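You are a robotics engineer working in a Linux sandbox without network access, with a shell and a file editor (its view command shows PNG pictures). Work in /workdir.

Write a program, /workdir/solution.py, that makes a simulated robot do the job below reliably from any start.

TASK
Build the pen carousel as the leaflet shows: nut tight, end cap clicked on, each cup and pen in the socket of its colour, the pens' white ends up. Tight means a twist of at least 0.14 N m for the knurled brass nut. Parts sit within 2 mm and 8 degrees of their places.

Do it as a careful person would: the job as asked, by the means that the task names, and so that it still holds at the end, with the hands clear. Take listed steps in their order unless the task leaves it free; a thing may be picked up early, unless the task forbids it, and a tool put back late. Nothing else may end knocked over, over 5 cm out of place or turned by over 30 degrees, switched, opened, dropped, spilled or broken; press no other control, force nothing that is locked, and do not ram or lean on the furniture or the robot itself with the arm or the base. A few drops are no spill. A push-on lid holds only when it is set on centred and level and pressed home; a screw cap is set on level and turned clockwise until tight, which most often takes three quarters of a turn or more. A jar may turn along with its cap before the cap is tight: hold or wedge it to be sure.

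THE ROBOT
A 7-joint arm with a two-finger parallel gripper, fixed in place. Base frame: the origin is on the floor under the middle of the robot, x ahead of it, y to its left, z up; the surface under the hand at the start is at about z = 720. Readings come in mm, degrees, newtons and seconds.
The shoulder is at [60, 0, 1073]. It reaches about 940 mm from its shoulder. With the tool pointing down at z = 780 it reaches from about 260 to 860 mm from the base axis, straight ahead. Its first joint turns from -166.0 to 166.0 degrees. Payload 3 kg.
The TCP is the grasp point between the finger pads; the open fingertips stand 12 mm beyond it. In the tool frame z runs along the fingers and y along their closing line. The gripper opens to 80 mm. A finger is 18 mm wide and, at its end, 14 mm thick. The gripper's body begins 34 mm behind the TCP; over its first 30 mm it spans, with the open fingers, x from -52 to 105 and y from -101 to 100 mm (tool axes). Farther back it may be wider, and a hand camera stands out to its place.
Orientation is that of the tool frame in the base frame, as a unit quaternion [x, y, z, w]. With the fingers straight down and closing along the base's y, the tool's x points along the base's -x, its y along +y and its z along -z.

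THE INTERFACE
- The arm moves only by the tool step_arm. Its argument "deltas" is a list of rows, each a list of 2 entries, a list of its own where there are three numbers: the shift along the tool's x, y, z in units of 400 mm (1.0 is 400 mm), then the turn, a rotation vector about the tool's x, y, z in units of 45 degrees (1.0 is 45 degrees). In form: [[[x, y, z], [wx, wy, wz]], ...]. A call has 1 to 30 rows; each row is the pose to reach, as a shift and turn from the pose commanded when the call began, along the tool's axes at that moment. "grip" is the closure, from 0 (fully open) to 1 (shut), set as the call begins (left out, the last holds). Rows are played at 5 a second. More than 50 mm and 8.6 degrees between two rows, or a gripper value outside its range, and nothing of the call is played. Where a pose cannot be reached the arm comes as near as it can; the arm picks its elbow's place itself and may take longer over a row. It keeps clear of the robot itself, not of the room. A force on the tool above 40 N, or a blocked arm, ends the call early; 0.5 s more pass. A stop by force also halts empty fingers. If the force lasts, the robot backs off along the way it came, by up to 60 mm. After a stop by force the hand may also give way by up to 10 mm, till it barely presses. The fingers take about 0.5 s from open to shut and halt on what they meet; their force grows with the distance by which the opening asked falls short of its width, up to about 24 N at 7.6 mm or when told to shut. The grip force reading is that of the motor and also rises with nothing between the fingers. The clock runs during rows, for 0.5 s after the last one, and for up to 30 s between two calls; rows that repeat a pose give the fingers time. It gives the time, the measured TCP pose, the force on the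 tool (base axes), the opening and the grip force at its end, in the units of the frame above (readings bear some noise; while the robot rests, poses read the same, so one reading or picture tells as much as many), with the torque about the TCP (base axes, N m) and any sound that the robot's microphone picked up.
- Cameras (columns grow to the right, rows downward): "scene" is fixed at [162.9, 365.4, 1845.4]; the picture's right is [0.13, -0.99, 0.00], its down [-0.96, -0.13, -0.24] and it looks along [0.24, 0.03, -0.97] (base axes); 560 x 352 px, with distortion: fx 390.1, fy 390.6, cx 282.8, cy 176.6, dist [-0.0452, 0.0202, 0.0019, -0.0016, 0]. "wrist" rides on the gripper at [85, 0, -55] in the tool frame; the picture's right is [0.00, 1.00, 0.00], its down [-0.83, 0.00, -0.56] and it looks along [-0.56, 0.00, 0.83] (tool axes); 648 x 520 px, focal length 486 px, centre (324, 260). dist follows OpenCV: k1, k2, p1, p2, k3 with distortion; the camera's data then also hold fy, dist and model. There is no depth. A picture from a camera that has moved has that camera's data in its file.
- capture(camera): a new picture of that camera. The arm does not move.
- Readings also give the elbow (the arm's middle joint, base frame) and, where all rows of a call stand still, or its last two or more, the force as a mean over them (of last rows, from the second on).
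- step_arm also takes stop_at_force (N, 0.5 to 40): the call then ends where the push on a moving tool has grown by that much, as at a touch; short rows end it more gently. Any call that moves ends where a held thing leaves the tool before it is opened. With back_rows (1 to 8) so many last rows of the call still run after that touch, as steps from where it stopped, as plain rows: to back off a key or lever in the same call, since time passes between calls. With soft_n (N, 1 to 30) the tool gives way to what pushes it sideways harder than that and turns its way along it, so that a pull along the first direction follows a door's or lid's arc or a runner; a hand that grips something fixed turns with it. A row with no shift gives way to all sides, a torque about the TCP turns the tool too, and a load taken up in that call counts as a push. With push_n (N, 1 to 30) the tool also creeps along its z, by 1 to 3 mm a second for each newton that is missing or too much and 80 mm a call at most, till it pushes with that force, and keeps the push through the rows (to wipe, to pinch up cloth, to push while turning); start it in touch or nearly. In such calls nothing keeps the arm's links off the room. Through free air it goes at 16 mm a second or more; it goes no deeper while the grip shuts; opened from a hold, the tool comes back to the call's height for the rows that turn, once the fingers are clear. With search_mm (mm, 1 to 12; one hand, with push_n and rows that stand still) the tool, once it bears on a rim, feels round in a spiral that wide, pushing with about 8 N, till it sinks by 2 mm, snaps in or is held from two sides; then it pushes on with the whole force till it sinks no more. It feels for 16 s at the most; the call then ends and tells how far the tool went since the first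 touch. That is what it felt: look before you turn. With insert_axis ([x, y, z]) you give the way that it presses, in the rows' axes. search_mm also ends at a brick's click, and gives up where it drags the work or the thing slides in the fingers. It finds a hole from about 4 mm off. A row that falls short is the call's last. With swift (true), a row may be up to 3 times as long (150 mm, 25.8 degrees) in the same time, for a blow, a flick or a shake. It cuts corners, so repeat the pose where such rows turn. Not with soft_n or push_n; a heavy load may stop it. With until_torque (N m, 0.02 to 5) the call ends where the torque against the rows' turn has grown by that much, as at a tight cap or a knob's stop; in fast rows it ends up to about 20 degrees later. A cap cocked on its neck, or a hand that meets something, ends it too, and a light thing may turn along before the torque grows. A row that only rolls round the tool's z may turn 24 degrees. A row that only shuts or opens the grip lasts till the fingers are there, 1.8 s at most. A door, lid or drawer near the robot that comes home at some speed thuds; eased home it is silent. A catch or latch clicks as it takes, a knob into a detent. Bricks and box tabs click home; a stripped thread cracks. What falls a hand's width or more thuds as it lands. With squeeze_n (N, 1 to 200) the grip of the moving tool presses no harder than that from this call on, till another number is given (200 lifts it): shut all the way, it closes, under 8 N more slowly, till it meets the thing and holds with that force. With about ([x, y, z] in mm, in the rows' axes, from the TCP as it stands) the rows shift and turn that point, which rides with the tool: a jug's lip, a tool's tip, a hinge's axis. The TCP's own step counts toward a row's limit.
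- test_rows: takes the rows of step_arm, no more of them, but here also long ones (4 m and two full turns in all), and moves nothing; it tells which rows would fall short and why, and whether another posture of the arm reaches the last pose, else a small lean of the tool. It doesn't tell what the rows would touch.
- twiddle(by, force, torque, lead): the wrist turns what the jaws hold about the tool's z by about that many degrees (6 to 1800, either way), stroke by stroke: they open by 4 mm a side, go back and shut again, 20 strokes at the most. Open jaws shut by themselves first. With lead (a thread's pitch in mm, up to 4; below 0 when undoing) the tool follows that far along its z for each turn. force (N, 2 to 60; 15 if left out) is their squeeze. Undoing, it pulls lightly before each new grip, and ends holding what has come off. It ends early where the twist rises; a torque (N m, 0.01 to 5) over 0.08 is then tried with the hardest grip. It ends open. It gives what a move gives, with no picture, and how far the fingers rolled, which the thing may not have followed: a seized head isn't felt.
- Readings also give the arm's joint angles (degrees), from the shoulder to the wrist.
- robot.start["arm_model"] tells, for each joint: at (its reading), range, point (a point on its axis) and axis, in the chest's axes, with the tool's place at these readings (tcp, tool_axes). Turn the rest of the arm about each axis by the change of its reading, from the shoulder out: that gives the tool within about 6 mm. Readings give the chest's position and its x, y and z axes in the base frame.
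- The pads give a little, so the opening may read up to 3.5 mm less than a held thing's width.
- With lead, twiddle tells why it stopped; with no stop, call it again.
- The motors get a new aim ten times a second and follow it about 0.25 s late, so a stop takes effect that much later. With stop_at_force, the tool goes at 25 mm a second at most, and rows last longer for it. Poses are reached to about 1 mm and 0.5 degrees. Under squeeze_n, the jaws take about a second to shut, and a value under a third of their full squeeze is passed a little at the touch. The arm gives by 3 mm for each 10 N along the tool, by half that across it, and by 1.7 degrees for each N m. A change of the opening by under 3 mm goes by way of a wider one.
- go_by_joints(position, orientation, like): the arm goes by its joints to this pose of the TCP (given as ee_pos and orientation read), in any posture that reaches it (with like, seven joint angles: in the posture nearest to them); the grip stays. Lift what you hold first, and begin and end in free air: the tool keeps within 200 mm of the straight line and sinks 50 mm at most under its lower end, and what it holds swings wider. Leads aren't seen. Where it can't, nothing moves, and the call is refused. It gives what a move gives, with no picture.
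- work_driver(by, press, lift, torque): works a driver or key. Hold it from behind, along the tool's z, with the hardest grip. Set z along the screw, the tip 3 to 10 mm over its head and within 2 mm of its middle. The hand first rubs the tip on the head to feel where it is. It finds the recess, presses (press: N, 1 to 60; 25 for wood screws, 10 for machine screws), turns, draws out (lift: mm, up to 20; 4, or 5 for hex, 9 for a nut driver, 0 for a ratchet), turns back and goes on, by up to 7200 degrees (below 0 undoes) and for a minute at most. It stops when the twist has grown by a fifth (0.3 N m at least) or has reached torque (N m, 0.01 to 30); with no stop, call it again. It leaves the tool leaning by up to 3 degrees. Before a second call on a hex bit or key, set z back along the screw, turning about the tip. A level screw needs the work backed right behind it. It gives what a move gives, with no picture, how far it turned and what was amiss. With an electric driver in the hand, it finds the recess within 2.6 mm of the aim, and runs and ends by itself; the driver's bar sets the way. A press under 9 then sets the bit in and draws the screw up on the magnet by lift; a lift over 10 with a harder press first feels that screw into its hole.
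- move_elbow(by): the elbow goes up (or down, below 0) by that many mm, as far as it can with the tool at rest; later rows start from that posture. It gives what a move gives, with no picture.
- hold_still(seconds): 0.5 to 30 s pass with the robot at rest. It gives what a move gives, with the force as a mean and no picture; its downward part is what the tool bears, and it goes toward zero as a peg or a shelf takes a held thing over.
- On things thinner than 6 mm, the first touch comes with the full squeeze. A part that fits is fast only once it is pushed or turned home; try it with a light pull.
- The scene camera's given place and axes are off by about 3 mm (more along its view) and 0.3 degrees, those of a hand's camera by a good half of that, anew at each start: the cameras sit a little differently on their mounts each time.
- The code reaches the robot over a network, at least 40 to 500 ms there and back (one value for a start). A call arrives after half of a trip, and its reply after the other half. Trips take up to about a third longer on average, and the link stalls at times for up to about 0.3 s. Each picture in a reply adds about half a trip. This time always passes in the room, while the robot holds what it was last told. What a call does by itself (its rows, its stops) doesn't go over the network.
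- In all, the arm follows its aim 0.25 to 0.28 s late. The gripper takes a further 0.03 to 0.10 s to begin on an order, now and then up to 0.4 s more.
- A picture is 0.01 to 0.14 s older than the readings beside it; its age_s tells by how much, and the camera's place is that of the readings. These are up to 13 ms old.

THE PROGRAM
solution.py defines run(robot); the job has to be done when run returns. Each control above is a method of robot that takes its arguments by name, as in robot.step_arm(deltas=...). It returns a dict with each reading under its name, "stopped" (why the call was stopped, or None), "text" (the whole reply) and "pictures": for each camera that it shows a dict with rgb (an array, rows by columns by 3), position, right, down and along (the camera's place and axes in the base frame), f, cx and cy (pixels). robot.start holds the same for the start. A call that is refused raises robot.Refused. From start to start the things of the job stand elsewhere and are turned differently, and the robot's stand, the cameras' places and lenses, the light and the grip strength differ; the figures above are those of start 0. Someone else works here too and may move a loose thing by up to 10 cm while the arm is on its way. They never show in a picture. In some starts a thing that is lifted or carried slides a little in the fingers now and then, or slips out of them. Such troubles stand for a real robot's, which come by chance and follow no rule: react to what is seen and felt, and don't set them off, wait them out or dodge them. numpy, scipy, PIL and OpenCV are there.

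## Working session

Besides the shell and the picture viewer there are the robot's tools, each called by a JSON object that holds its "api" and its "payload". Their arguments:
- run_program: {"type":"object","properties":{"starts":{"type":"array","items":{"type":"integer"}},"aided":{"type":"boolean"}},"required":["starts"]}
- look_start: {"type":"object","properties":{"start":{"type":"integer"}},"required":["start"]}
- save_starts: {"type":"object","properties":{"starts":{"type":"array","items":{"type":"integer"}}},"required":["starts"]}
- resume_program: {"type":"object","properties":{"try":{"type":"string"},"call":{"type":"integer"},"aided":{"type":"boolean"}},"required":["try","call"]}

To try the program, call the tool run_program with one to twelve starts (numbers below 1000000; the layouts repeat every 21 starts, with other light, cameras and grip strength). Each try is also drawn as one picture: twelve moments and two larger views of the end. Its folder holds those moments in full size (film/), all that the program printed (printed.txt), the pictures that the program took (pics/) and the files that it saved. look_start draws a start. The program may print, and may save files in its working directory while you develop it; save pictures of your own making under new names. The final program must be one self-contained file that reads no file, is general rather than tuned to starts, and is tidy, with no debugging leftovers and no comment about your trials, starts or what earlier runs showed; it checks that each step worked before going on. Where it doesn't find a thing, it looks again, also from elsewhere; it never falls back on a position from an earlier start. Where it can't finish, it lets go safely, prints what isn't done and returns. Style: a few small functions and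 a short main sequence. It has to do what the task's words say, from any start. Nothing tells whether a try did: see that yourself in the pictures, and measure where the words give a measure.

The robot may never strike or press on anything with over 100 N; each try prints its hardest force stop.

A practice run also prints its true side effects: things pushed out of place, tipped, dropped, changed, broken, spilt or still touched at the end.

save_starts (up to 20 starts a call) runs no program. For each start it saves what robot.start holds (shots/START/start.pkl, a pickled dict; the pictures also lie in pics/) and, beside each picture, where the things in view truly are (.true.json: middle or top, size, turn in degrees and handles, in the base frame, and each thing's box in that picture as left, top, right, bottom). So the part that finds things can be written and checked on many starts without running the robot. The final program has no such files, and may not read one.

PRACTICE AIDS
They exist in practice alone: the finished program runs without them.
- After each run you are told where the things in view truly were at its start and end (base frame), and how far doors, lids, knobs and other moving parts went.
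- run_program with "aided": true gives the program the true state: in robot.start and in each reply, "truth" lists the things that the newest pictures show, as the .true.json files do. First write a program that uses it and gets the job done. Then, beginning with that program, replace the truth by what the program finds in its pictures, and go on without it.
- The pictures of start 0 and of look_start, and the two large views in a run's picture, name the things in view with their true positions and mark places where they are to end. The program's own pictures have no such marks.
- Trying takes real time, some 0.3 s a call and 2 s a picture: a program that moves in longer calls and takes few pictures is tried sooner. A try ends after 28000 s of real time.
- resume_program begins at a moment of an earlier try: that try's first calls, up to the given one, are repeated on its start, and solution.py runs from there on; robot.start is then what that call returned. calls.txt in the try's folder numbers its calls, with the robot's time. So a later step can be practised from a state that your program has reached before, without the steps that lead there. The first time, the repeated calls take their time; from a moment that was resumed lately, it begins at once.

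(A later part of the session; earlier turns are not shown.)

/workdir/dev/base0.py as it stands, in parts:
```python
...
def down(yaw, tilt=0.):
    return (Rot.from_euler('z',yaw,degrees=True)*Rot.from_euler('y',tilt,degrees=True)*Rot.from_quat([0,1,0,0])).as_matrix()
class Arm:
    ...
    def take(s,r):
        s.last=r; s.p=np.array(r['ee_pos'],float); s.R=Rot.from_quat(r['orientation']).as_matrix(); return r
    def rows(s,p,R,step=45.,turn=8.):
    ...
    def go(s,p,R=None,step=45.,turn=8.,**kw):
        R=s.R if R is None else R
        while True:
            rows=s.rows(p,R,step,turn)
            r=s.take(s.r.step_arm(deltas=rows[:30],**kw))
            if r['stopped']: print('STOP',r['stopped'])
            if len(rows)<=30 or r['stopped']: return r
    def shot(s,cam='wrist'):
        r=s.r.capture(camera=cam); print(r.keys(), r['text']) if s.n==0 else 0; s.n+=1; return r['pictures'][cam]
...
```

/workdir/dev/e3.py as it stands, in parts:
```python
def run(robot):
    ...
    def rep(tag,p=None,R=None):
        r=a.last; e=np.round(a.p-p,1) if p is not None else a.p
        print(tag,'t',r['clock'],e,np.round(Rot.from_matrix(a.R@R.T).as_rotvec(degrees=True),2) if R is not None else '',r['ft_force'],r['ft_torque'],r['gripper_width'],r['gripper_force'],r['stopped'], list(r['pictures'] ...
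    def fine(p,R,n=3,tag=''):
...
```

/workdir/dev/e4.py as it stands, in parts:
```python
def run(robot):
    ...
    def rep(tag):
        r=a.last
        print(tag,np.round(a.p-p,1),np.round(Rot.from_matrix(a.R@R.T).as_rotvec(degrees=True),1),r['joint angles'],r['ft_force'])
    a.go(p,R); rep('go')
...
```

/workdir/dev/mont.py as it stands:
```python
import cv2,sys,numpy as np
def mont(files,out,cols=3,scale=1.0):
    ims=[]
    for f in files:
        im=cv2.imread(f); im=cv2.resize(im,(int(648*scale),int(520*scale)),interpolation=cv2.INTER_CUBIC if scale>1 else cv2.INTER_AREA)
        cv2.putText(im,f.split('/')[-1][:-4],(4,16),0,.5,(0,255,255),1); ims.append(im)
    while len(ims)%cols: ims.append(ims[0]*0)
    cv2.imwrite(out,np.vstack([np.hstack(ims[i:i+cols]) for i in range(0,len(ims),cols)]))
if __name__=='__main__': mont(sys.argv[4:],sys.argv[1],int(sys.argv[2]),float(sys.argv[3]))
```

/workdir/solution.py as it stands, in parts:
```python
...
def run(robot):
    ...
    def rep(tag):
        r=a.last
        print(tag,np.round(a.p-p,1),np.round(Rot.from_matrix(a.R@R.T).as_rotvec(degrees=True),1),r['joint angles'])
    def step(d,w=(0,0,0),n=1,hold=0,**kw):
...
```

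```bash
cd /workdir; r=$(ls -d runs/* | tail -1); head -32 $r/printed.txt | cut -c1-200
```

```text
go [-0.1  1.7  0.7] [ 0.1 -0.2  0.3] [67.8, 2.5, -5.8, 133.3, 0.2, 44.1, 11.6]
plain [-0.3  0.4 -4.3] [-0.  -0.3  0.1] [67.8, 2.8, -5.8, 133.8, 0.1, 43.3, 11.9]
plain [-0.3  0.5 -8.7] [-0.  -0.3  0.1] [67.7, 3.3, -5.7, 133.9, 0.2, 42.7, 11.9]
plain [  0.  -1. -12.] [-0.  -0.3  0.1] [67.6, 3.5, -5.7, 134.3, 0.2, 42.2, 11.8]
plain [  0.9   0.6 -15.4] [-0.  -0.3  0.1] [67.6, 4.1, -5.7, 134.1, 0.3, 41.7, 11.7]
plain [  1.1  -0.4 -20.8] [-0.  -0.3  0.1] [67.5, 4.6, -5.6, 134.4, 0.4, 40.9, 11.6]
plain [  0.8   0.2 -23.9] [-0.  -0.3  0.1] [67.5, 5.0, -5.6, 134.4, 0.4, 40.5, 11.6]
corr [ -0.2   0.1 -27.4] [-0.  -0.3  0.1] [67.5, 5.3, -5.5, 134.7, 0.5, 39.9, 11.7]
corr [ -1.1  -1.1 -31.7] [-0.  -0.3  0.1] [67.4, 5.5, -5.4, 135.1, 0.5, 39.2, 11.7]
corr [  0.8   1.2 -36.6] [-0.  -0.3  0.1] [67.3, 6.5, -5.3, 134.6, 0.7, 38.8, 11.5]
corr [ -0.2   0.1 -39.9] [-0.  -0.3  0.1] [67.3, 6.7, -5.3, 135.0, 0.7, 38.2, 11.5]
corr [ -1.6  -0.5 -44.2] [-0.  -0.3  0.1] [67.3, 7.1, -5.2, 135.4, 0.7, 37.5, 11.6]
corr [  0.5   0.2 -47.2] [-0.  -0.3  0.1] [67.2, 7.7, -5.2, 135.1, 0.8, 37.1, 11.3]
corr [  0.5   0.  -51.9] [-0.  -0.3  0.1] [67.1, 8.2, -5.1, 135.2, 0.9, 36.5, 11.3]
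corr [  0.3   0.1 -55.5] [-0.  -0.3  0.1] [67.1, 8.6, -5.1, 135.3, 1.0, 35.9, 11.3]
corr [  0.4  -1.1 -59. ] [-0.  -0.3  0.1] [67.0, 9.0, -5.0, 135.5, 1.0, 35.4, 11.2]
plain [  0.2  -0.8 -60.9] [-0.  -0.3  0.1] [67.0, 9.2, -5.0, 135.5, 1.0, 35.2, 11.2]
plain [  0.5  -0.8 -62.7] [-0.  -0.3  0.1] [66.9, 9.5, -5.0, 135.6, 1.1, 34.9, 11.1]
plain [  0.4  -0.9 -65.1] [-0.  -0.3  0.1] [66.9, 9.8, -4.9, 135.6, 1.1, 34.6, 11.1]
plain [  0.6  -0.7 -67.2] [-0.  -0.3  0.1] [66.9, 10.1, -4.9, 135.6, 1.2, 34.2, 11.1]
plain [  0.2  -0.4 -69.8] [-0.  -0.3  0.1] [66.9, 10.4, -4.8, 135.6, 1.2, 33.9, 11.1]
corr.6 [  0.3  -0.6 -73. ] [-0.  -0.3  0.1] [66.8, 10.8, -4.8, 135.7, 1.3, 33.5, 11.0]
corr.6 [  0.2   0.4 -77.5] [-0.  -0.3  0.1] [66.8, 11.5, -4.7, 135.5, 1.4, 32.9, 11.0]
corr.6 [ -0.8   0.3 -82.1] [-0.  -0.3  0.1] [66.8, 12.0, -4.6, 135.7, 1.4, 32.2, 11.1]
corr.6 [  0.4  -0.5 -85.8] [-0.  -0.3  0.1] [66.6, 12.5, -4.6, 135.7, 1.5, 31.7, 10.9]
corr.6 [ -1.2   0.4 -90. ] [-0.  -0.3  0.1] [66.7, 13.1, -4.4, 135.7, 1.5, 31.1, 11.0]
corr.6 [  0.3  -0.9 -93.3] [-0.  -0.3  0.1] [66.5, 13.5, -4.4, 135.8, 1.6, 30.6, 10.8]
go [-0.1  2.8 -1.1] [-0.2  0.3 -0.1] [54.5, 27.2, -14.6, 93.8, 7.7, 60.3, 17.6]
plain [ 1.3  1.4 -5.3] [-0.   0.1 -0.1] [54.3, 27.3, -14.6, 94.3, 7.8, 59.5, 17.5]
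plain [ 0.3  1.4 -8.9] [-0.   0.1 -0.1] [54.4, 27.4, -14.5, 94.8, 7.8, 59.0, 17.5]
plain [  0.2   1.2 -13.7] [-0.   0.1 -0.1] [54.3, 27.7, -14.4, 95.0, 7.9, 58.4, 17.5]
plain [  0.3   0.7 -17.8] [-0.   0.1 -0.1] [54.2, 27.9, -14.3, 95.3, 7.9, 57.9, 17.4]
```

```bash
cd /workdir/dev; cat > ex.py <<'E'
Z=[[0,0,0],[0,0,0]]
class X(Arm):
    def rep(a,tag):
        r=a.last; extra=[l for l in r['text'].split('\n') if l.split(':')[0] not in('clock','ee_pos','orientation','ft_force','ft_torque','gripper_width','gripper_force','joint angles','elbow','chest position','chest axes','stops so far',"joints allow a turn about the tool's z of")]
        print(tag,r['ee_pos'],'F',r['ft_force'],'T',r['ft_torque'],'w',r['gripper_width'],r['gripper_force'],'|'.join(extra)[:260].replace('the force on the tool changed by as much as was asked; the commanded pose now lies on the row\'s line, as far along as the tool got','touch'))
    def call(a,tag,rows,**kw):
        a.take(a.r.step_arm(deltas=rows,**kw)); a.rep(tag); return a.last
    def to(a,p,R,**kw):
        a.go(p,R,**kw)
        for i in range(4):
            if np.linalg.norm((a.p-p)[:2])<.45 and abs(a.p[2]-p[2])<.8: break
            a.go(p,R)
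    def sink(a,tag,d,step=1.5,**kw):
        n=min(30,int(np.ceil(abs(d)/step)))
        return a.call(tag,[[[0,0,d*k/n/400],[0,0,0]] for k in range(1,n+1)],**kw)
    def pick(a,xy,z,yaw,w,hi=900):
        R=down(yaw); a.go([*a.p[:2],hi]); a.go([*xy,hi],R,grip=max(0,1-(w+16)/80)); a.to(np.array([*xy,z+20]),R); a.to(np.array([*xy,z]),R,step=8)
        a.call('grip',[Z],grip=1); a.g=a.p.copy(); a.go([*xy,hi],R); a.call('lifted',[Z]*3); a.shot()
    def probe(a,xy,z,yaw,offs,depth=8):
        R=down(yaw); a.go([*xy,a.p[2]],R)
        for o in offs:
            p=np.array([*xy,z+4])+R@[o[0],o[1],0]; a.to(p,R); e=np.round(a.R.T@(a.p-[*xy,z]),1)
            a.sink(f' off {e[:2]}',4+depth,1.,stop_at_force=8); print('    sank',round(z-a.p[2],1), 'lat',np.round(a.R.T@(a.p-[*xy,z]),1)[:2])
            a.go(a.p+[0,0,z+4-a.p[2]],step=5)
        a.to(np.array([*xy,z+4]),R)
E
cat > e6.py <<'E'
def run(robot):
    a=X(robot); S=[414.4,558.9]
    a.pick([257.3,467.2],733.5,60,44); a.probe(S,848+13.5,60,[(0,1),(0,2),(0,3)]); a.shot()
    a.sink('down',46,3,stop_at_force=10); a.sink('palm',10,.7,stop_at_force=5); a.go(a.p+[0,0,2]); a.call('open',[Z],grip=.3); a.go([*S,900]); a.shot()
    a.pick([272.6,717.9],787,65,22,hi=940); a.probe(S,848+67,65,[(0,1),(0,2),(1.5,0)]); a.shot()
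    a.sink('down',60,3,stop_at_force=10);  a.sink('down',a.p[2]-817,3,stop_at_force=10); a.sink('down',8,.7,stop_at_force=5); a.shot(); a.call('open',[Z],grip=.5); a.go([*S,900]); a.shot()
    a.pick([508.3,337.3],767,65,34); a.probe(S,812+47,65,[(0,1),(0,2)]); a.shot()
    a.sink('down',a.p[2]-817,3,stop_at_force=10); a.call('open',[Z],grip=.4); a.go([*S,900]); a.shot()
E
cat base0.py ex.py e6.py > ../solution.py; cat > last.sh <<'E'
cd /workdir; r=$(ls -d runs/* | tail -1); echo $r; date; cut -c1-330 $r/printed.txt | head -${1:-100}; f=($(ls $r/pics/*wrist.png)); python3 dev/mont.py v/a.png 4 .75 ${f[@]:${2:-1}:${3:-12}}
E
```

```text
(no output)
```

{"api": "run_program", "payload": {"starts": [0], "aided": true}}

```text
start 0: the program ran to its end; ended at 145 s after 120 calls; force stops 0; side effects: none; picture: runs/008_start0/film.png
truly, at the start (base frame, mm): carousel foot middle [414.0, 559.0, 784.0], turned -44.0 degrees; sealed bearing middle [257.0, 467.0, 725.0], turned 38.0 degrees; carousel turntable middle [272.0, 718.0, 754.0], turned -25.0 degrees; wooden sleeve middle [508.0, 337.0, 743.0], turned 123.0 degrees; pen ring middle [378.0, 369.0, 728.0], turned -91.0 degrees; nylon collar middle [753.0, 334.0, 724.0], turned -29.0 degrees; red clip cup middle [446.0, 248.0, 741.0], turned -127.0 degrees; red felt pen middle [643.0, 384.0, 795.0], turned -34.0 degrees; orange clip cup middle [100.0, 645.0, 741.0], turned 124.0 degrees; orange felt pen middle [575.0, 369.0, 795.0], turned -34.0 degrees; yellow clip cup middle [102.0, 798.0, 741.0], turned -165.0 degrees; yellow felt pen middle [615.0, 342.0, 795.0], turned -34.0 degrees; green clip cup middle [673.0, 175.0, 741.0], turned -146.0 degrees; green felt pen middle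 [671.0, 425.0, 795.0], turned -34.0 degrees; blue clip cup middle [180.0, 554.0, 741.0], turned 29.0 degrees; blue felt pen middle [603.0, 411.0, 795.0], turned -34.0 degrees
truly, at the end (base frame, mm): carousel foot middle [414.0, 559.0, 784.0], turned -44.0 degrees; carousel turntable middle [414.0, 558.0, 778.0], turned -25.0 degrees; wooden sleeve middle [460.0, 391.0, 743.0], turned 111.0 degrees; nylon collar middle [753.0, 334.0, 724.0], turned -29.0 degrees; red felt pen middle [643.0, 384.0, 795.0], turned -34.0 degrees; orange clip cup middle [100.0, 645.0, 741.0], turned 124.0 degrees; orange felt pen middle [575.0, 369.0, 795.0], turned -34.0 degrees; yellow clip cup middle [102.0, 798.0, 741.0], turned -165.0 degrees; yellow felt pen middle [615.0, 342.0, 795.0], turned -34.0 degrees; green clip cup middle [673.0, 175.0, 741.0], turned -146.0 degrees; green felt pen middle [671.0, 425.0, 795.0], turned -34.0 degrees; blue clip cup middle [180.0, 554.0, 741.0], turned 29.0 degrees; blue felt pen middle [603.0, 411.0, 795.0], turned -34.0 degrees; purple clip cup middle [49.0, 694.0, 741.0], turned -121.0 degrees; purple felt pen middle [631.0, 452.0, 795.0], turned -34.0 degrees; knurled brass nut middle [525.0, 426.0, 727.0], turned 80.0 degrees
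.01] w 43.2 23.8 mean force: [0.13, 0.02, -0.88]
dict_keys(['stopped', 'text', 'taken', 'truth', 'pictures']) taken
 off [-0.1  1.3] [413.8, 559.6, 854.4] F [1.2, -3.2, -0.5] T [-0.04, 0.04, 0.03] w 43.2 23.4 
    sank 7.1 lat [-0.3  0.9]
 off [-0.3  2.3] [413.5, 559.3, 852.0] F [2.5, -0.7, -1.6] T [-0.01, -0.03, 0.0] w 43.2 23.7 
    sank 9.5 lat [0.1 1. ]
 off [0.3 3.2] [412.6, 561.5, 861.8] F [0.0, 0.2, 0.2] T [-0.01, -0.04, 0.0] w 43.2 23.7 stopped in row 10: touch
    sank -0.3 lat [-1.3  2.9]
down [414.1, 559.5, 818.2] F [1.2, -3.6, 0.5] T [-0.02, 0.02, 0.01] w 43.2 24.4 
palm [414.6, 558.8, 813.7] F [-0.1, -0.9, -0.7] T [0.02, 0.04, 0.0] w 43.2 24.1 stopped in row 12: touch
open [414.5, 558.8, 815.4] F [0.3, 0.7, 0.5] T [-0.01, -0.01, 0.0] w 56.0 0.1 mean force: [-0.24, 0.05, -0.05]
grip [272.4, 717.5, 787.1] F [-0.3, 0.4, 0.1] T [0.09, 0.07, 0.04] w 25.4 23.6 mean force: [0.09, -0.03, 0.22]
lifted [271.0, 717.5, 941.3] F [-0.3, -0.3, -2.6] T [0.01, 0.01, 0.01] w 25.4 24.0 mean force: [-0.12, 0.06, -2.54]
 off [-0.2  0.1] [415.5, 559.4, 906.9] F [-1.4, -0.1, -2.2] T [0.01, 0.09, 0.01] w 25.4 24.2 
    sank 8.1 lat [-0.9 -0.8]
 off [-0.6  2.7] [413.5, 560.2, 907.6] F [3.2, -1.3, -2.2] T [-0.05, -0.21, -0.04] w 25.4 23.6 
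    sank 7.4 lat [-0.8  1.4]
 off [1.4 0.3] [414.1, 558.1, 907.2] F [-0.2, 0.7, -3.1] T [-0.02, -0.01, 0.02] w 25.4 23.8 
    sank 7.8 lat [ 0.8 -0. ]
down [414.0, 558.0, 858.5] F [-0.7, 2.9, -2.5] T [0.03, 0.0, 0.01] w 25.4 24.2 
down [414.0, 558.2, 817.3] F [0.1, 0.0, -2.0] T [0.0, 0.0, 0.02] w 25.4 23.6 
down [414.4, 558.2, 813.7] F [-0.1, 0.0, -3.1] T [-0.04, -0.01, 0.0] w 25.4 24.8 stopped in row 8: touch
open [414.5, 558.3, 813.9] F [-0.6, -0.5, -0.2] T [-0.03, 0.01, 0.02] w 40.2 0.1 mean force: [0.13, 0.2, -0.55]
grip [508.0, 337.4, 767.4] F [0.5, 0.3, 0.7] T [0.02, 0.01, 0.02] w 0.0 19.4 mean force: [-0.21, -0.05, -0.13]
lifted [510.6, 337.4, 900.9] F [-0.3, -0.9, 0.0] T [0.03, -0.01, 0.01] w 0.0 18.2 mean force: [-0.05, 0.14, 0.2]
 off [-0.1  1.3] [413.4, 558.5, 860.4] F [-0.1, 0.3, 0.5] T [0.01, 0.0, 0.04] w 0.0 18.4 stopped in row 7: touch
    sank -1.4 lat [0.8 0.7]
 off [-0.1  2.1] [412.5, 559.2, 860.3] F [-0.2, 0.2, -0.5] T [-0.01, -0.04, -0.01] w 0.0 18.3 stopped in row 8: touch
    sank -1.3 lat [0.5 1.8]
down [415.5, 559.9, 860.4] F [-0.4, -0.2, 1.8] T [-0.03, 0.03, -0.01] w 0.0 19.3 stopped in row 5: touch
open [415.2, 559.6, 860.2] F [-0.6, 0.3, -0.2] T [-0.01, -0.02, 0.0] w 48.1 0.0 mean force: [-0.01, 0.09, 0.2]
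```

```bash
bash /workdir/dev/last.sh 24
```

```text
runs/008_start0
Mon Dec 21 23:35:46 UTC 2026
grip [257.4, 466.8, 733.4] F [-0.5, -0.4, 0.0] T [0.04, 0.01, -0.01] w 43.2 23.7 mean force: [0.06, -0.17, 0.15]
lifted [255.9, 466.5, 900.4] F [-0.9, -0.3, -0.1] T [0.03, -0.04, -0.01] w 43.2 23.8 mean force: [0.13, 0.02, -0.88]
dict_keys(['stopped', 'text', 'taken', 'truth', 'pictures']) taken
 off [-0.1  1.3] [413.8, 559.6, 854.4] F [1.2, -3.2, -0.5] T [-0.04, 0.04, 0.03] w 43.2 23.4 
    sank 7.1 lat [-0.3  0.9]
 off [-0.3  2.3] [413.5, 559.3, 852.0] F [2.5, -0.7, -1.6] T [-0.01, -0.03, 0.0] w 43.2 23.7 
    sank 9.5 lat [0.1 1. ]
 off [0.3 3.2] [412.6, 561.5, 861.8] F [0.0, 0.2, 0.2] T [-0.01, -0.04, 0.0] w 43.2 23.7 stopped in row 10: touch
    sank -0.3 lat [-1.3  2.9]
down [414.1, 559.5, 818.2] F [1.2, -3.6, 0.5] T [-0.02, 0.02, 0.01] w 43.2 24.4 
palm [414.6, 558.8, 813.7] F [-0.1, -0.9, -0.7] T [0.02, 0.04, 0.0] w 43.2 24.1 stopped in row 12: touch
open [414.5, 558.8, 815.4] F [0.3, 0.7, 0.5] T [-0.01, -0.01, 0.0] w 56.0 0.1 mean force: [-0.24, 0.05, -0.05]
grip [272.4, 717.5, 787.1] F [-0.3, 0.4, 0.1] T [0.09, 0.07, 0.04] w 25.4 23.6 mean force: [0.09, -0.03, 0.22]
lifted [271.0, 717.5, 941.3] F [-0.3, -0.3, -2.6] T [0.01, 0.01, 0.01] w 25.4 24.0 mean force: [-0.12, 0.06, -2.54]
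 off [-0.2  0.1] [415.5, 559.4, 906.9] F [-1.4, -0.1, -2.2] T [0.01, 0.09, 0.01] w 25.4 24.2 
    sank 8.1 lat [-0.9 -0.8]
 off [-0.6  2.7] [413.5, 560.2, 907.6] F [3.2, -1.3, -2.2] T [-0.05, -0.21, -0.04] w 25.4 23.6 
    sank 7.4 lat [-0.8  1.4]
 off [1.4 0.3] [414.1, 558.1, 907.2] F [-0.2, 0.7, -3.1] T [-0.02, -0.01, 0.02] w 25.4 23.8 
    sank 7.8 lat [ 0.8 -0. ]
down [414.0, 558.0, 858.5] F [-0.7, 2.9, -2.5] T [0.03, 0.0, 0.01] w 25.4 24.2 
down [414.0, 558.2, 817.3] F [0.1, 0.0, -2.0] T [0.0, 0.0, 0.02] w 25.4 23.6 
down [414.4, 558.2, 813.7] F [-0.1, 0.0, -3.1] T [-0.04, -0.01, 0.0] w 25.4 24.8 stopped in row 8: touch
open [414.5, 558.3, 813.9] F [-0.6, -0.5, -0.2] T [-0.03, 0.01, 0.02] w 40.2 0.1 mean force: [0.13, 0.2, -0.55]
```

View /workdir/v/a.png

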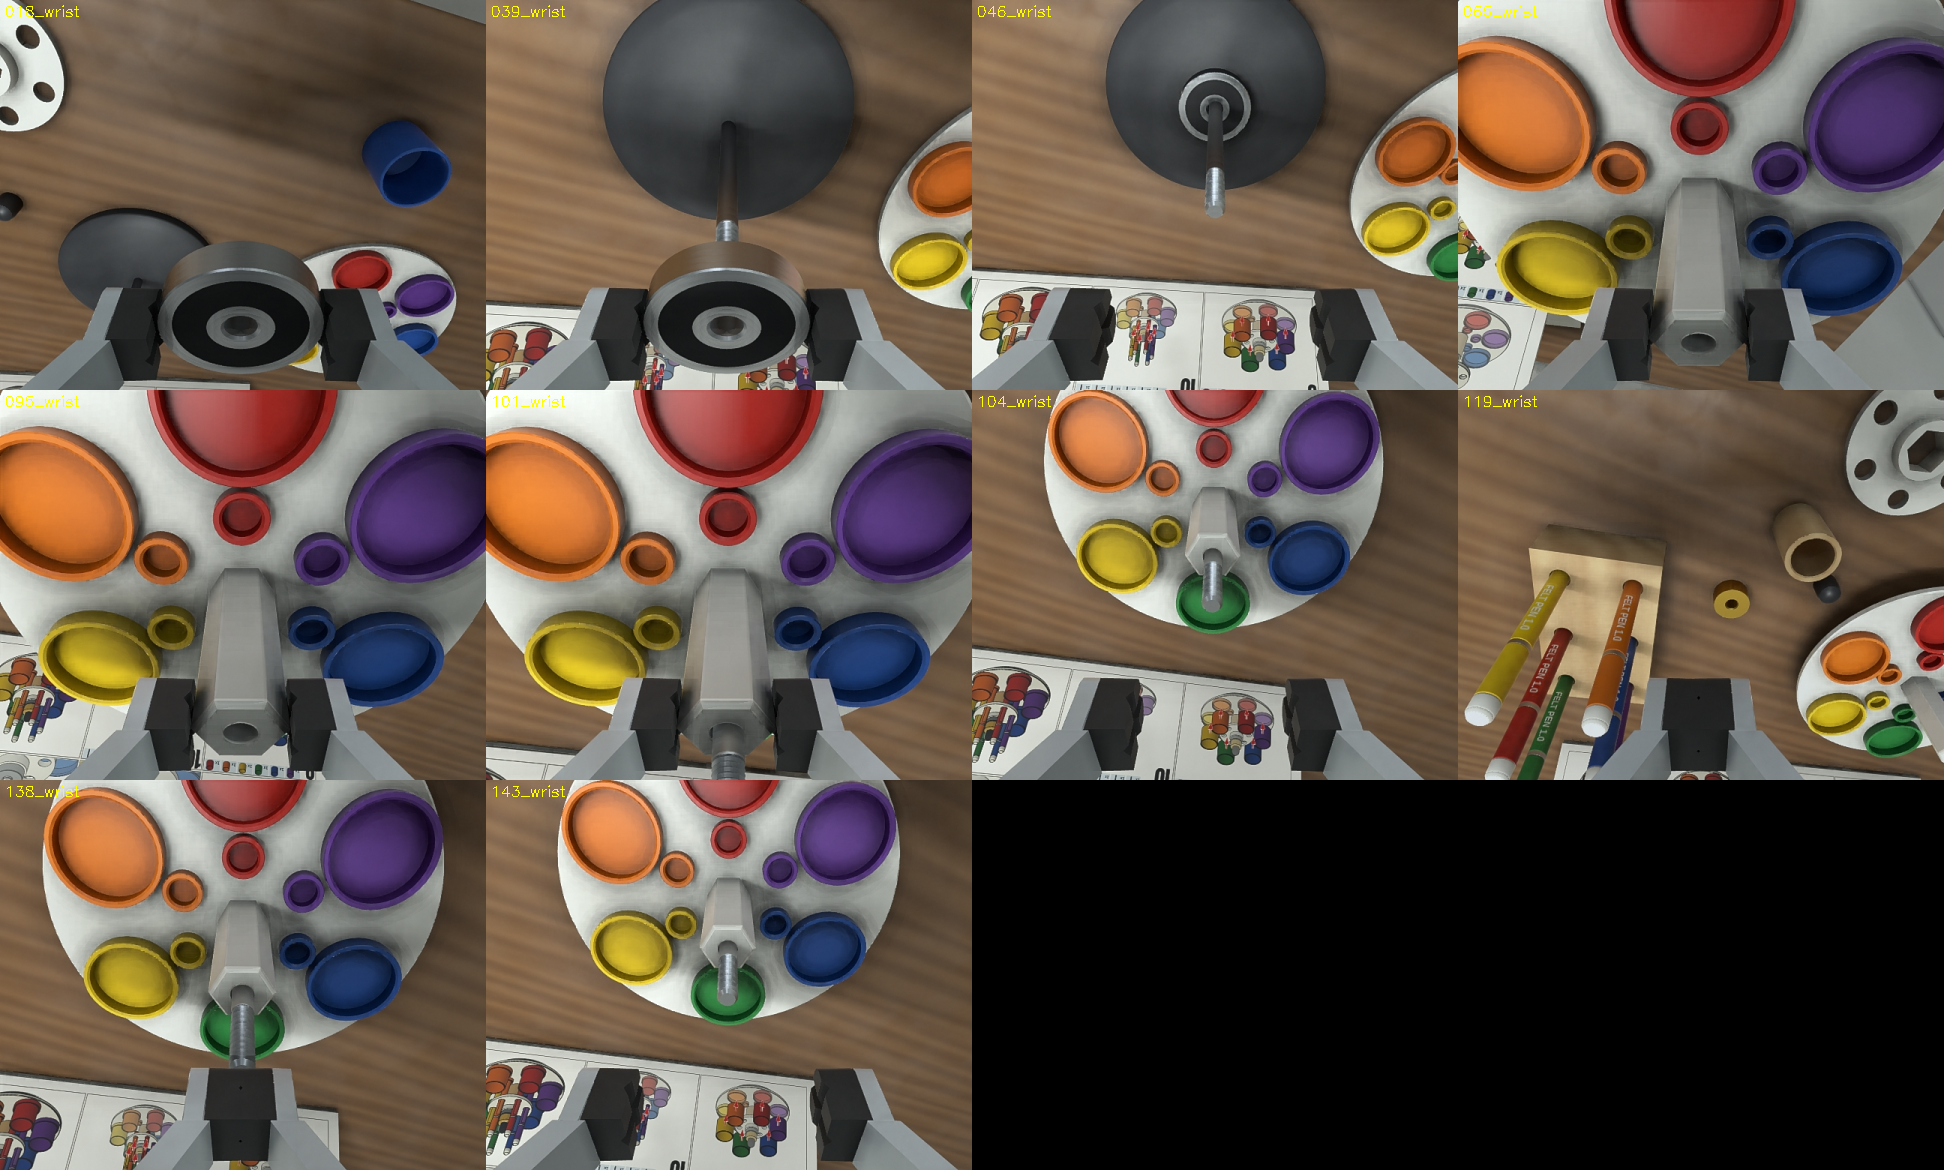

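```bash
cd /workdir/dev; tail -4 ../runs/008_start0/calls.txt; cat > e7.py <<'E'
def run(robot):
    a=X(robot); S=[414.4,558.9]
    a.pick([460.3,391.3],767,65,34); a.probe(S,812+47,65,[(0,1),(0,2),(0,3)]); a.shot()
    a.sink('down',a.p[2]-816,3,stop_at_force=10); a.call('open',[Z],grip=.4); a.go([*S,900]); a.shot()
    a.pick([378.3,369.2],738.5,59,34); a.probe(S,812+18.5,65,[(0,0),(0,1),(0,2)]); a.shot()
    a.probe(S,812+18.5,70,[(0,0)]); a.shot(); a.probe(S,812+18.5,65,[(0,0)]); a.shot()
    a.sink('down',a.p[2]-815.5,1,stop_at_force=8); a.call('open',[Z],grip=.4); a.go([*S,900]); a.shot()
    a.pick([753.3,334],733.5,24,30); a.probe(S,848+13.5,65,[(0,1),(0,2)]); a.shot()
    a.sink('down',a.p[2]-828,3,stop_at_force=10); a.sink('seat',8,.5,stop_at_force=5); a.call('open',[Z],grip=.45); a.go([*S,900]); a.shot()
    a.pick([525.7,426.2],733.5,135,28); a.probe(S,848+13.5,65,[]); a.shot()
    a.sink('nut',12,.5,stop_at_force=5); a.shot()
E
cat base0.py ex.py e7.py > ../solution.py
```

```text
117 143.2 s step_arm
118 144.2 s step_arm
119 145.1 s step_arm
120 145.2 s capture
```

{"api": "resume_program", "payload": {"try": "runs/008_start0", "call": 119, "aided": true}}

```text
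start 0: the program ran to its end; ended at 336 s after 163 calls; force stops 2, the hardest at 50 N; side effects: wc nut is still touched; picture: runs/009_start0/film.png
truly, at the start (base frame, mm): carousel foot middle [414.0, 559.0, 784.0], turned -44.0 degrees; sealed bearing middle [257.0, 467.0, 725.0], turned 38.0 degrees; carousel turntable middle [272.0, 718.0, 754.0], turned -25.0 degrees; wooden sleeve middle [508.0, 337.0, 743.0], turned 123.0 degrees; pen ring middle [378.0, 369.0, 728.0], turned -91.0 degrees; nylon collar middle [753.0, 334.0, 724.0], turned -29.0 degrees; red clip cup middle [446.0, 248.0, 741.0], turned -127.0 degrees; red felt pen middle [643.0, 384.0, 795.0], turned -34.0 degrees; orange clip cup middle [100.0, 645.0, 741.0], turned 124.0 degrees; orange felt pen middle [575.0, 369.0, 795.0], turned -34.0 degrees; yellow clip cup middle [102.0, 798.0, 741.0], turned -165.0 degrees; yellow felt pen middle [615.0, 342.0, 795.0], turned -34.0 degrees; green clip cup middle [673.0, 175.0, 741.0], turned -146.0 degrees; green felt pen middle [671.0, 425.0, 795.0], turned -34.0 degrees; blue clip cup middle [180.0, 554.0, 741.0], turned 29.0 degrees; blue felt pen middle [603.0, 411.0, 795.0], turned -34.0 degrees
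truly, at the end (base frame, mm): carousel foot middle [414.0, 559.0, 784.0], turned -44.0 degrees; carousel turntable middle [414.0, 559.0, 778.0], turned -25.0 degrees; wooden sleeve middle [414.0, 560.0, 773.0], turned 111.0 degrees; pen ring middle [414.0, 559.0, 804.0], turned -85.0 degrees; nylon collar middle [414.0, 559.0, 816.0], turned 13.0 degrees; red felt pen middle [641.0, 384.0, 795.0], turned -36.0 degrees; orange clip cup middle [100.0, 645.0, 741.0], turned 124.0 degrees; orange felt pen middle [567.0, 370.0, 796.0], turned -21.0 degrees; yellow clip cup middle [102.0, 798.0, 741.0], turned -165.0 degrees; yellow felt pen middle [612.0, 343.0, 795.0], turned -35.0 degrees; green clip cup middle [673.0, 175.0, 741.0], turned -146.0 degrees; green felt pen middle [670.0, 424.0, 795.0], turned -36.0 degrees; blue clip cup middle [180.0, 554.0, 741.0], turned 29.0 degrees; blue felt pen middle [602.0, 411.0, 795.0], turned -36.0 degrees; purple clip cup middle [49.0, 694.0, 741.0], turned -121.0 degrees; purple felt pen middle [631.0, 452.0, 795.0], turned -36.0 degrees
.5, -0.3, 3.2] T [0.06, 0.1, 0.0] w 36.1 23.7 mean force: [-0.08, 0.62, 3.38]
lifted [382.1, 367.0, 897.9] F [0.8, -0.6, -0.4] T [-0.01, 0.02, 0.03] w 36.1 23.9 mean force: [0.05, 0.04, -0.2]
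 off [-0.1  0.4] [416.1, 561.7, 830.7] F [0.4, 0.2, 0.9] T [0.0, 0.01, 0.02] w 36.1 23.6 stopped in row 11: touch
    sank -0.2 lat [-3.3 -0.4]
 off [-0.2  0.9] [413.5, 559.6, 830.3] F [0.1, 0.2, 0.4] T [0.01, 0.01, -0.02] w 36.1 24.1 stopped in row 9: touch
    sank 0.2 lat [-0.3  1.1]
 off [0.2 1.8] [413.2, 559.9, 830.2] F [0.4, -0.9, 0.3] T [-0.03, 0.04, 0.04] w 36.1 24.1 stopped in row 10: touch
    sank 0.3 lat [-0.4  1.5]
 off [-0.2 -0.3] [415.1, 559.0, 830.2] F [-0.2, 0.3, 0.8] T [0.0, 0.02, 0.01] w 36.1 24.1 stopped in row 10: touch
    sank 0.3 lat [-0.3 -0.6]
 off [0.6 0.3] [414.1, 559.0, 829.0] F [-1.1, -0.4, 0.8] T [0.02, -0.01, 0.02] w 36.1 23.5 stopped in row 10: touch
    sank 1.5 lat [0.  0.3]
down [414.0, 558.3, 828.3] F [-0.7, -0.6, -0.8] T [0.0, 0.04, 0.01] w 36.1 24.7 stopped in row 11: touch
open [415.1, 558.7, 828.5] F [0.2, 0.0, -0.4] T [-0.01, 0.02, -0.02] w 48.2 0.1 mean force: [-0.03, 0.15, 0.01]
grip [753.1, 333.8, 734.1] F [0.6, -0.1, -0.1] T [0.0, 0.01, -0.01] w 29.2 24.3 mean force: [0.15, -0.05, 0.13]
lifted [755.1, 331.2, 899.8] F [0.3, -0.4, 0.9] T [0.01, -0.02, -0.01] w 29.2 23.9 mean force: [0.11, 0.01, -0.32]
 off [0.7 0.8] [413.2, 558.7, 853.6] F [2.3, -0.9, 0.5] T [0.01, -0.02, -0.06] w 28.8 23.2 
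    sank 7.9 lat [0.7 1. ]
 off [0.5 1.8] [413.4, 558.9, 853.6] F [1.5, -2.4, 0.7] T [-0.09, 0.0, 0.0] w 29.0 23.9 
    sank 7.9 lat [0.4 0.9]
down [413.6, 558.8, 827.6] F [0.2, -1.3, 0.1] T [0.0, -0.02, 0.0] w 28.9 24.8 
seat [414.3, 558.9, 826.1] F [-0.5, 0.2, -0.5] T [0.01, -0.01, 0.02] w 28.9 23.5 stopped in row 6: touch
open [414.3, 559.0, 826.2] F [-0.2, 0.1, 0.0] T [0.01, 0.01, 0.0] w 44.2 0.1 mean force: [-0.11, -0.14, -0.06]
STOP stopped in row 4: the force on the tool passed its limit at 40 N (the readings are from after the stop); the commanded pose is now the measured one
STOP stopped in row 1: the force on the tool passed its limit at 50 N (the readings are from after the stop); the commanded pose is now the measured one
grip [525.7, 426.3, 733.6] F [0.8, 1.0, -0.6] T [-0.02, -0.02, -0.02] w 27.5 23.4 mean force: [-0.12, 0.16, 0.19]
lifted [527.1, 428.1, 900.2] F [0.3, 0.4, -0.4] T [0.0, -0.06, -0.05] w 27.5 24.3 mean force: [0.17, -0.03, -0.46]
nut [413.7, 559.1, 853.8] F [0.0, 1.4, -1.2] T [0.02, 0.02, -0.02] w 27.5 24.2
```

```bash
bash /workdir/dev/last.sh 18 1 16
```

```text
runs/009_start0
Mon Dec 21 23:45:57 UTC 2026
grip [460.4, 391.3, 767.1] F [-0.3, -0.1, -0.2] T [0.0, -0.01, 0.02] w 32.2 24.5 mean force: [-0.08, 0.17, 0.31]
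lifted [456.4, 388.7, 901.2] F [-0.3, 0.8, 0.3] T [-0.04, -0.01, -0.01] w 32.2 23.4 mean force: [0.02, 0.0, 0.1]
dict_keys(['stopped', 'text', 'taken', 'truth', 'pictures']) taken
 off [0.9 0.7] [412.7, 558.8, 856.6] F [0.3, 0.2, 0.2] T [-0.03, -0.06, 0.0] w 32.2 23.7 stopped in row 12: touch
    sank 2.4 lat [0.8 1.5]
 off [-0.1  2.4] [413.5, 559.6, 850.1] F [-0.1, 0.4, 0.3] T [-0.01, -0.03, -0.01] w 32.2 23.5 
    sank 8.9 lat [-0.2  1.1]
 off [0.3 2.2] [413.1, 561.3, 857.5] F [0.4, -0.3, 1.7] T [-0.04, 0.0, -0.01] w 32.2 24.3 stopped in row 11: touch
    sank 1.5 lat [-1.6  2.2]
down [414.1, 558.7, 815.3] F [0.0, 0.7, 0.5] T [0.04, 0.01, -0.02] w 32.2 24.4 
open [414.3, 558.7, 815.5] F [0.0, 0.3, -0.6] T [-0.02, 0.01, -0.02] w 48.2 0.0 mean force: [-0.04, 0.29, 0.18]
grip [378.6, 369.8, 738.7] F [-0.5, -0.3, 3.2] T [0.06, 0.1, 0.0] w 36.1 23.7 mean force: [-0.08, 0.62, 3.38]
lifted [382.1, 367.0, 897.9] F [0.8, -0.6, -0.4] T [-0.01, 0.02, 0.03] w 36.1 23.9 mean force: [0.05, 0.04, -0.2]
 off [-0.1  0.4] [416.1, 561.7, 830.7] F [0.4, 0.2, 0.9] T [0.0, 0.01, 0.02] w 36.1 23.6 stopped in row 11: touch
    sank -0.2 lat [-3.3 -0.4]
 off [-0.2  0.9] [413.5, 559.6, 830.3] F [0.1, 0.2, 0.4] T [0.01, 0.01, -0.02] w 36.1 24.1 stopped in row 9: touch
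    sank 0.2 lat [-0.3  1.1]
 off [0.2 1.8] [413.2, 559.9, 830.2] F [0.4, -0.9, 0.3] T [-0.03, 0.04, 0.04] w 36.1 24.1 stopped in row 10: touch
```

View /workdir/v/a.png

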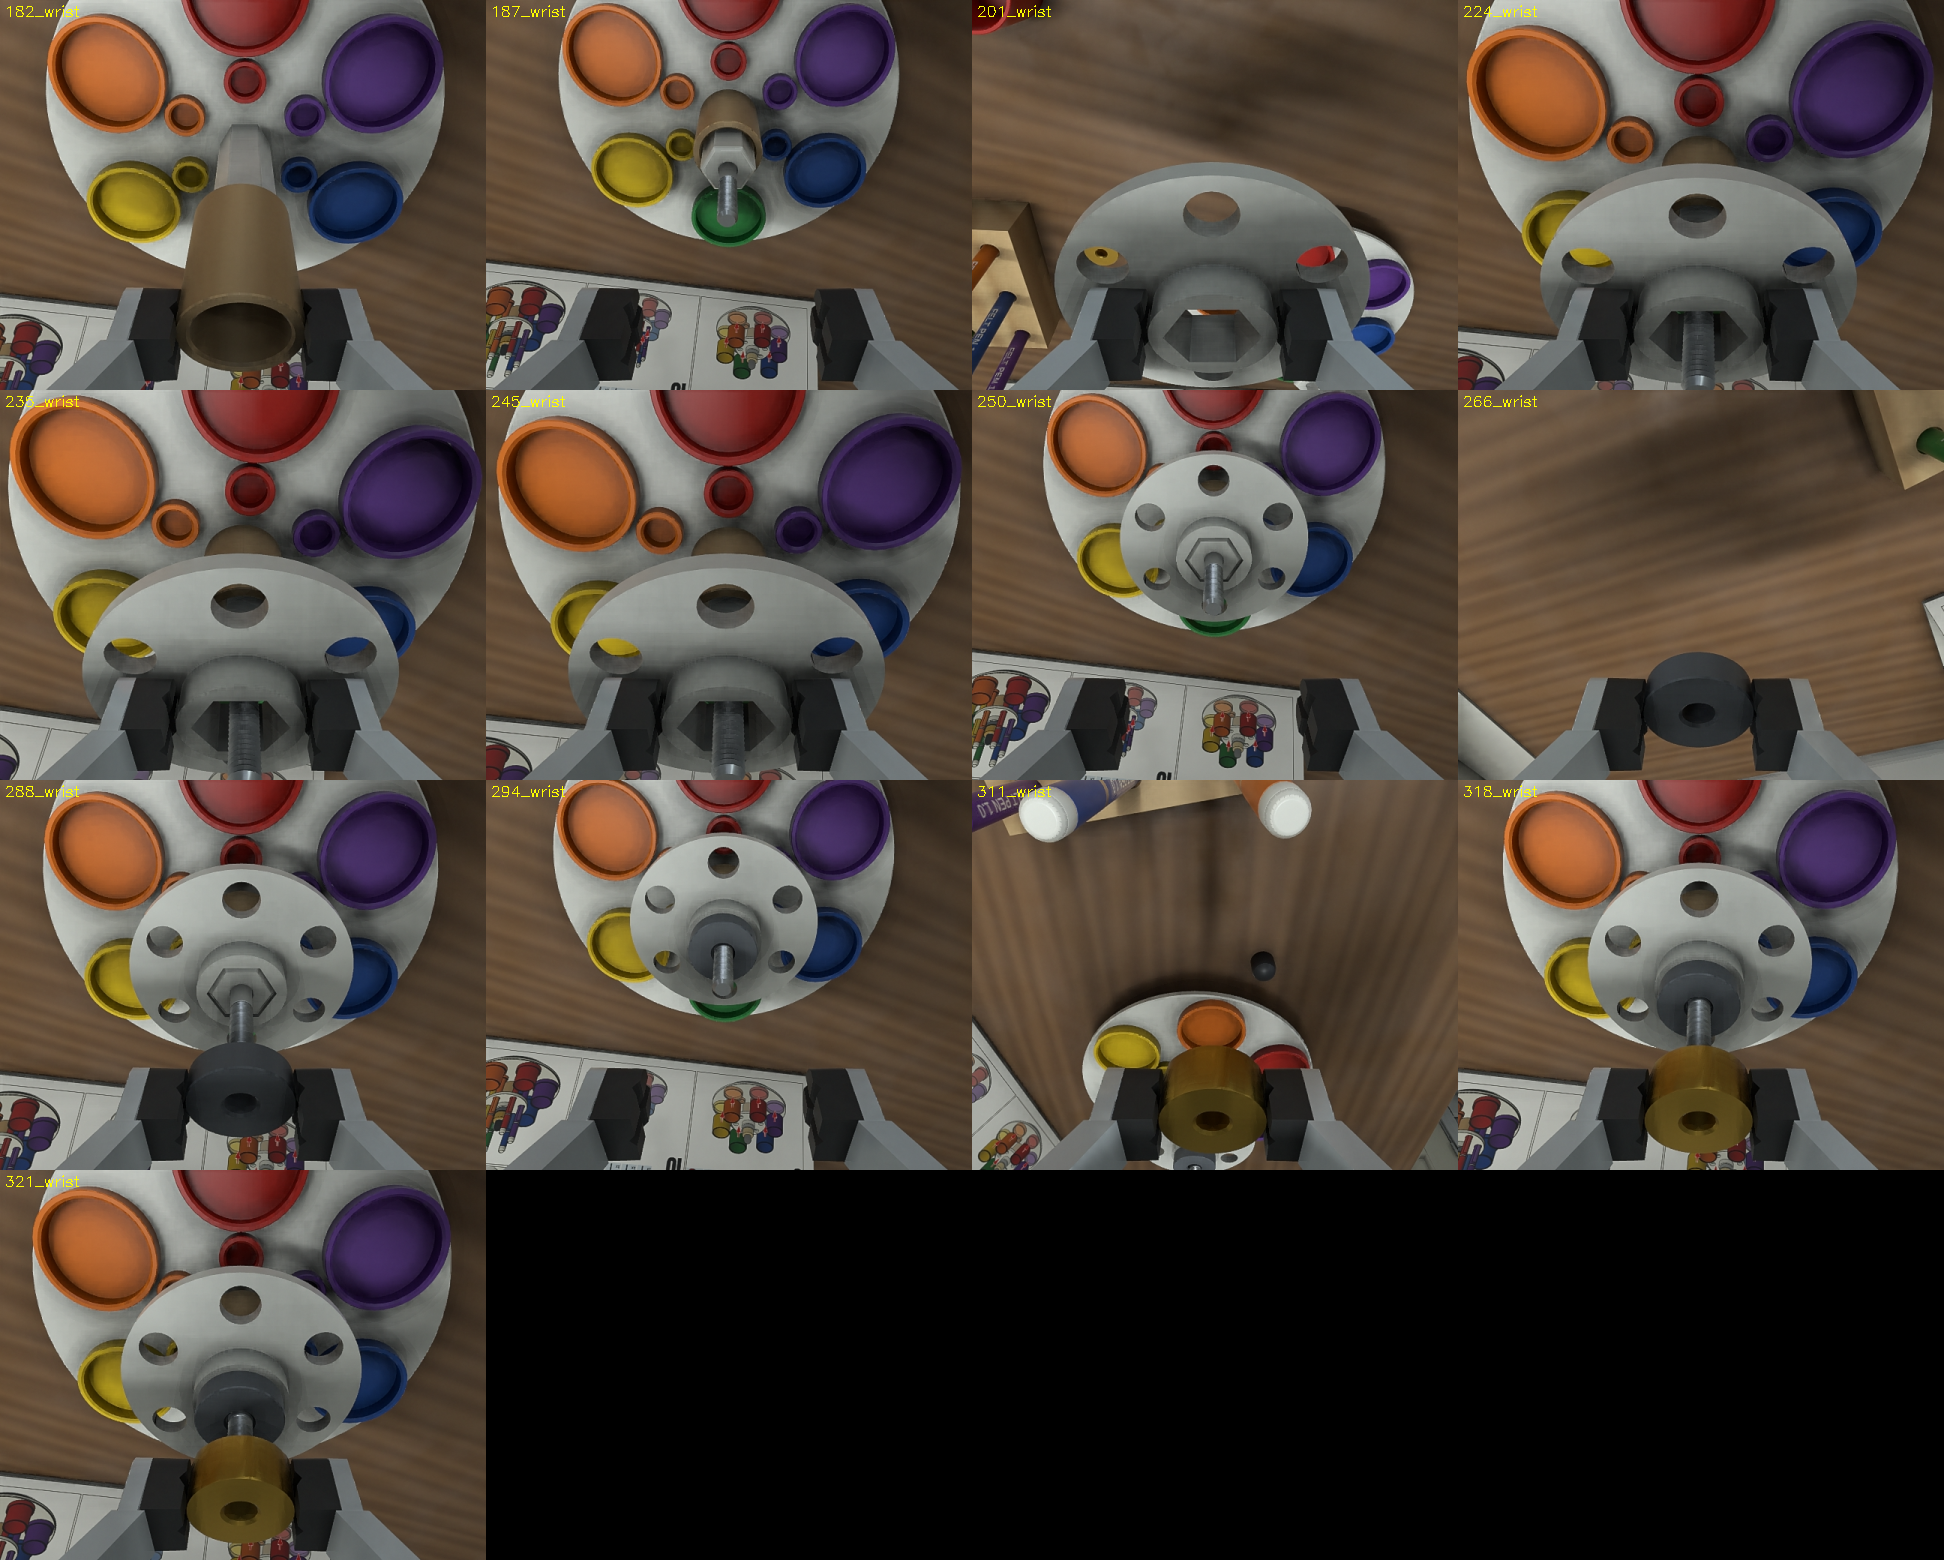

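```bash
cd /workdir/dev; tail -3 ../runs/009_start0/calls.txt; cat > e8.py <<'E'
def run(robot):
    a=X(robot); S=[414.4,558.9]
    a.sink('nut',15,.5,stop_at_force=5); a.shot()
    for i in range(3):
        a.take(robot.twiddle(by=1800,force=15,torque=.17,lead=1.25)); print(a.last['text']); a.shot()
        if 'tight' in a.last['text'] or 'twist' in a.last['text']: break
    R=down(65); a.go([*S,900]); a.go([*S,900],R); a.shot()
    a.pick([455.3,447.6],733.5,50,18); a.probe(S,848+13.5,65,[]); a.shot()
    a.sink('cap',15,.5,stop_at_force=5); a.shot()
    a.call('push',[Z]*8,push_n=10); a.shot()
    a.call('push',[Z]*8,push_n=20); a.shot()
    a.call('open',[Z],grip=.6); a.go([*S,900]); a.shot()
E
cat base0.py ex.py e8.py > ../solution.py
```

```text
280 330.4 s capture
281 336.0 s step_arm
282 336.1 s capture
```

{"api": "resume_program", "payload": {"try": "runs/009_start0", "call": 281, "aided": true}}

```text
start 0: the program ran to its end; ended at 540 s after 40 calls; force stops 8, the hardest at 60 N; side effects: none; picture: runs/010_start0/film.png
truly, at the start (base frame, mm): carousel foot middle [414.0, 559.0, 784.0], turned -44.0 degrees; sealed bearing middle [257.0, 467.0, 725.0], turned 38.0 degrees; carousel turntable middle [272.0, 718.0, 754.0], turned -25.0 degrees; wooden sleeve middle [508.0, 337.0, 743.0], turned 123.0 degrees; pen ring middle [378.0, 369.0, 728.0], turned -91.0 degrees; nylon collar middle [753.0, 334.0, 724.0], turned -29.0 degrees; red clip cup middle [446.0, 248.0, 741.0], turned -127.0 degrees; red felt pen middle [643.0, 384.0, 795.0], turned -34.0 degrees; orange clip cup middle [100.0, 645.0, 741.0], turned 124.0 degrees; orange felt pen middle [575.0, 369.0, 795.0], turned -34.0 degrees; yellow clip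 cup middle [102.0, 798.0, 741.0], turned -165.0 degrees; yellow felt pen middle [615.0, 342.0, 795.0], turned -34.0 degrees; green clip cup middle [673.0, 175.0, 741.0], turned -146.0 degrees; green felt pen middle [671.0, 425.0, 795.0], turned -34.0 degrees; blue clip cup middle [180.0, 554.0, 741.0], turned 29.0 degrees; blue felt pen middle [603.0, 411.0, 795.0], turned -34.0 degrees
truly, at the end (base frame, mm): carousel foot middle [414.0, 559.0, 784.0], turned -44.0 degrees; carousel turntable middle [414.0, 560.0, 778.0], turned -22.0 degrees; wooden sleeve middle [414.0, 560.0, 773.0], turned 113.0 degrees; pen ring middle [414.0, 560.0, 804.0], turned -85.0 degrees; nylon collar middle [414.0, 559.0, 816.0], turned 13.0 degrees; red felt pen middle [641.0, 384.0, 795.0], turned -35.0 degrees; orange clip cup middle [100.0, 645.0, 741.0], turned 124.0 degrees; orange felt pen middle [568.0, 370.0, 796.0], turned -20.0 degrees; yellow clip cup middle [102.0, 798.0, 741.0], turned -165.0 degrees; yellow felt pen middle [612.0, 343.0, 795.0], turned -35.0 degrees; green clip cup middle [673.0, 175.0, 741.0], turned -146.0 degrees; green felt pen middle [670.0, 425.0, 795.0], turned -35.0 degrees; blue clip cup middle [180.0, 554.0, 741.0], turned 29.0 degrees; blue felt pen middle [602.0, 411.0, 795.0], turned -35.0 degrees; purple clip cup middle [49.0, 694.0, 741.0], turned -121.0 degrees; purple felt pen middle [631.0, 452.0, 795.0], turned -35.0 degrees
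force: [0.3, 0.4, 0.7]
mean force: [0.11, 0.0, -0.07]
ft_torque: [0.01, 0.03, -0.01]
gripper_width: 41.7
gripper_force: 0.1
joint angles: [65.5, 36.4, -8.5, 100.9, 7.3, 43.6, 118.7]
elbow: [177.5, 223.4, 1278.5]
chest position: [0.2, 0.1, 1072.9]
chest axes: [[1.0, 0.0, 0.0], [0.0, 1.0, 0.0], [0.0, 0.0, 1.0]]
stops so far: 2, the hardest at 58 N
fingers rolled: 900.0
strokes: 6
clock: 505.7
ee_pos: [414.2, 558.7, 846.1]
orientation: [0.828, -0.561, 0.002, 0.002]
ft_force: [-0.4, -0.8, -0.4]
mean force: [0.11, 0.17, 0.12]
ft_torque: [-0.02, 0.0, -0.01]
gripper_width: 41.7
gripper_force: 0.0
joint angles: [34.7, 39.6, 25.7, 100.2, -23.0, 45.7, -40.1]
elbow: [250.8, 177.0, 1271.9]
chest position: [0.2, 0.1, 1072.9]
chest axes: [[1.0, 0.0, 0.0], [0.0, 1.0, 0.0], [0.0, 0.0, 1.0]]
stops so far: 2, the hardest at 58 N
fingers rolled: 363.0
strokes: 5
stopped: the twist at the wrist rose to the torque asked for
STOP stopped in row 1: the force on the tool passed its limit at 43 N (the readings are from after the stop); the commanded pose is now the measured one
STOP stopped in row 2: the force on the tool passed its limit at 51 N (the readings are from after the stop); the commanded pose is now the measured one
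STOP stopped in row 1: the force on the tool passed its limit at 60 N (the readings are from after the stop); the commanded pose is now the measured one
STOP stopped in row 1: the force on the tool passed its limit at 44 N (the readings are from after the stop); the commanded pose is now the measured one
STOP stopped in row 1: the force on the tool passed its limit at 60 N (the readings are from after the stop); the commanded pose is now the measured one
STOP stopped in row 1: the force on the tool passed its limit at 42 N (the readings are from after the stop); the commanded pose is now the measured one
grip [460.6, 450.5, 758.0] F [0.0, -2.5, -1.0] T [0.06, -0.11, 0.18] w 0.0 19.2 mean force: [-0.78, -2.28, 2.53]
lifted [456.0, 448.5, 902.9] F [0.1, -0.6, 0.3] T [0.0, 0.0, 0.02] w 0.0 19.3 mean force: [-0.12, 0.01, 0.24]
cap [413.3, 557.9, 860.3] F [-0.5, 0.6, 0.3] T [0.0, 0.0, 0.03] w 0.0 18.5 stopped in row 11: touch
push [413.4, 558.1, 860.3] F [-3.0, -2.9, 10.9] T [-0.01, 0.04, -0.03] w 0.0 18.3 mean force: [-2.02, -1.42, 9.55]
push [413.4, 558.1, 860.3] F [-4.6, -6.3, 20.9] T [-0.09, 0.06, 0.01] w 0.0 18.7 mean force: [-4.47, -5.32, 19.27]
open [413.5, 558.1, 860.2] F [-0.3, 0.1, -0.2] T [0.01, -0.02, 0.0] w 32.2 0.1 mean force: [0.25, -0.02, -0.28]
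```

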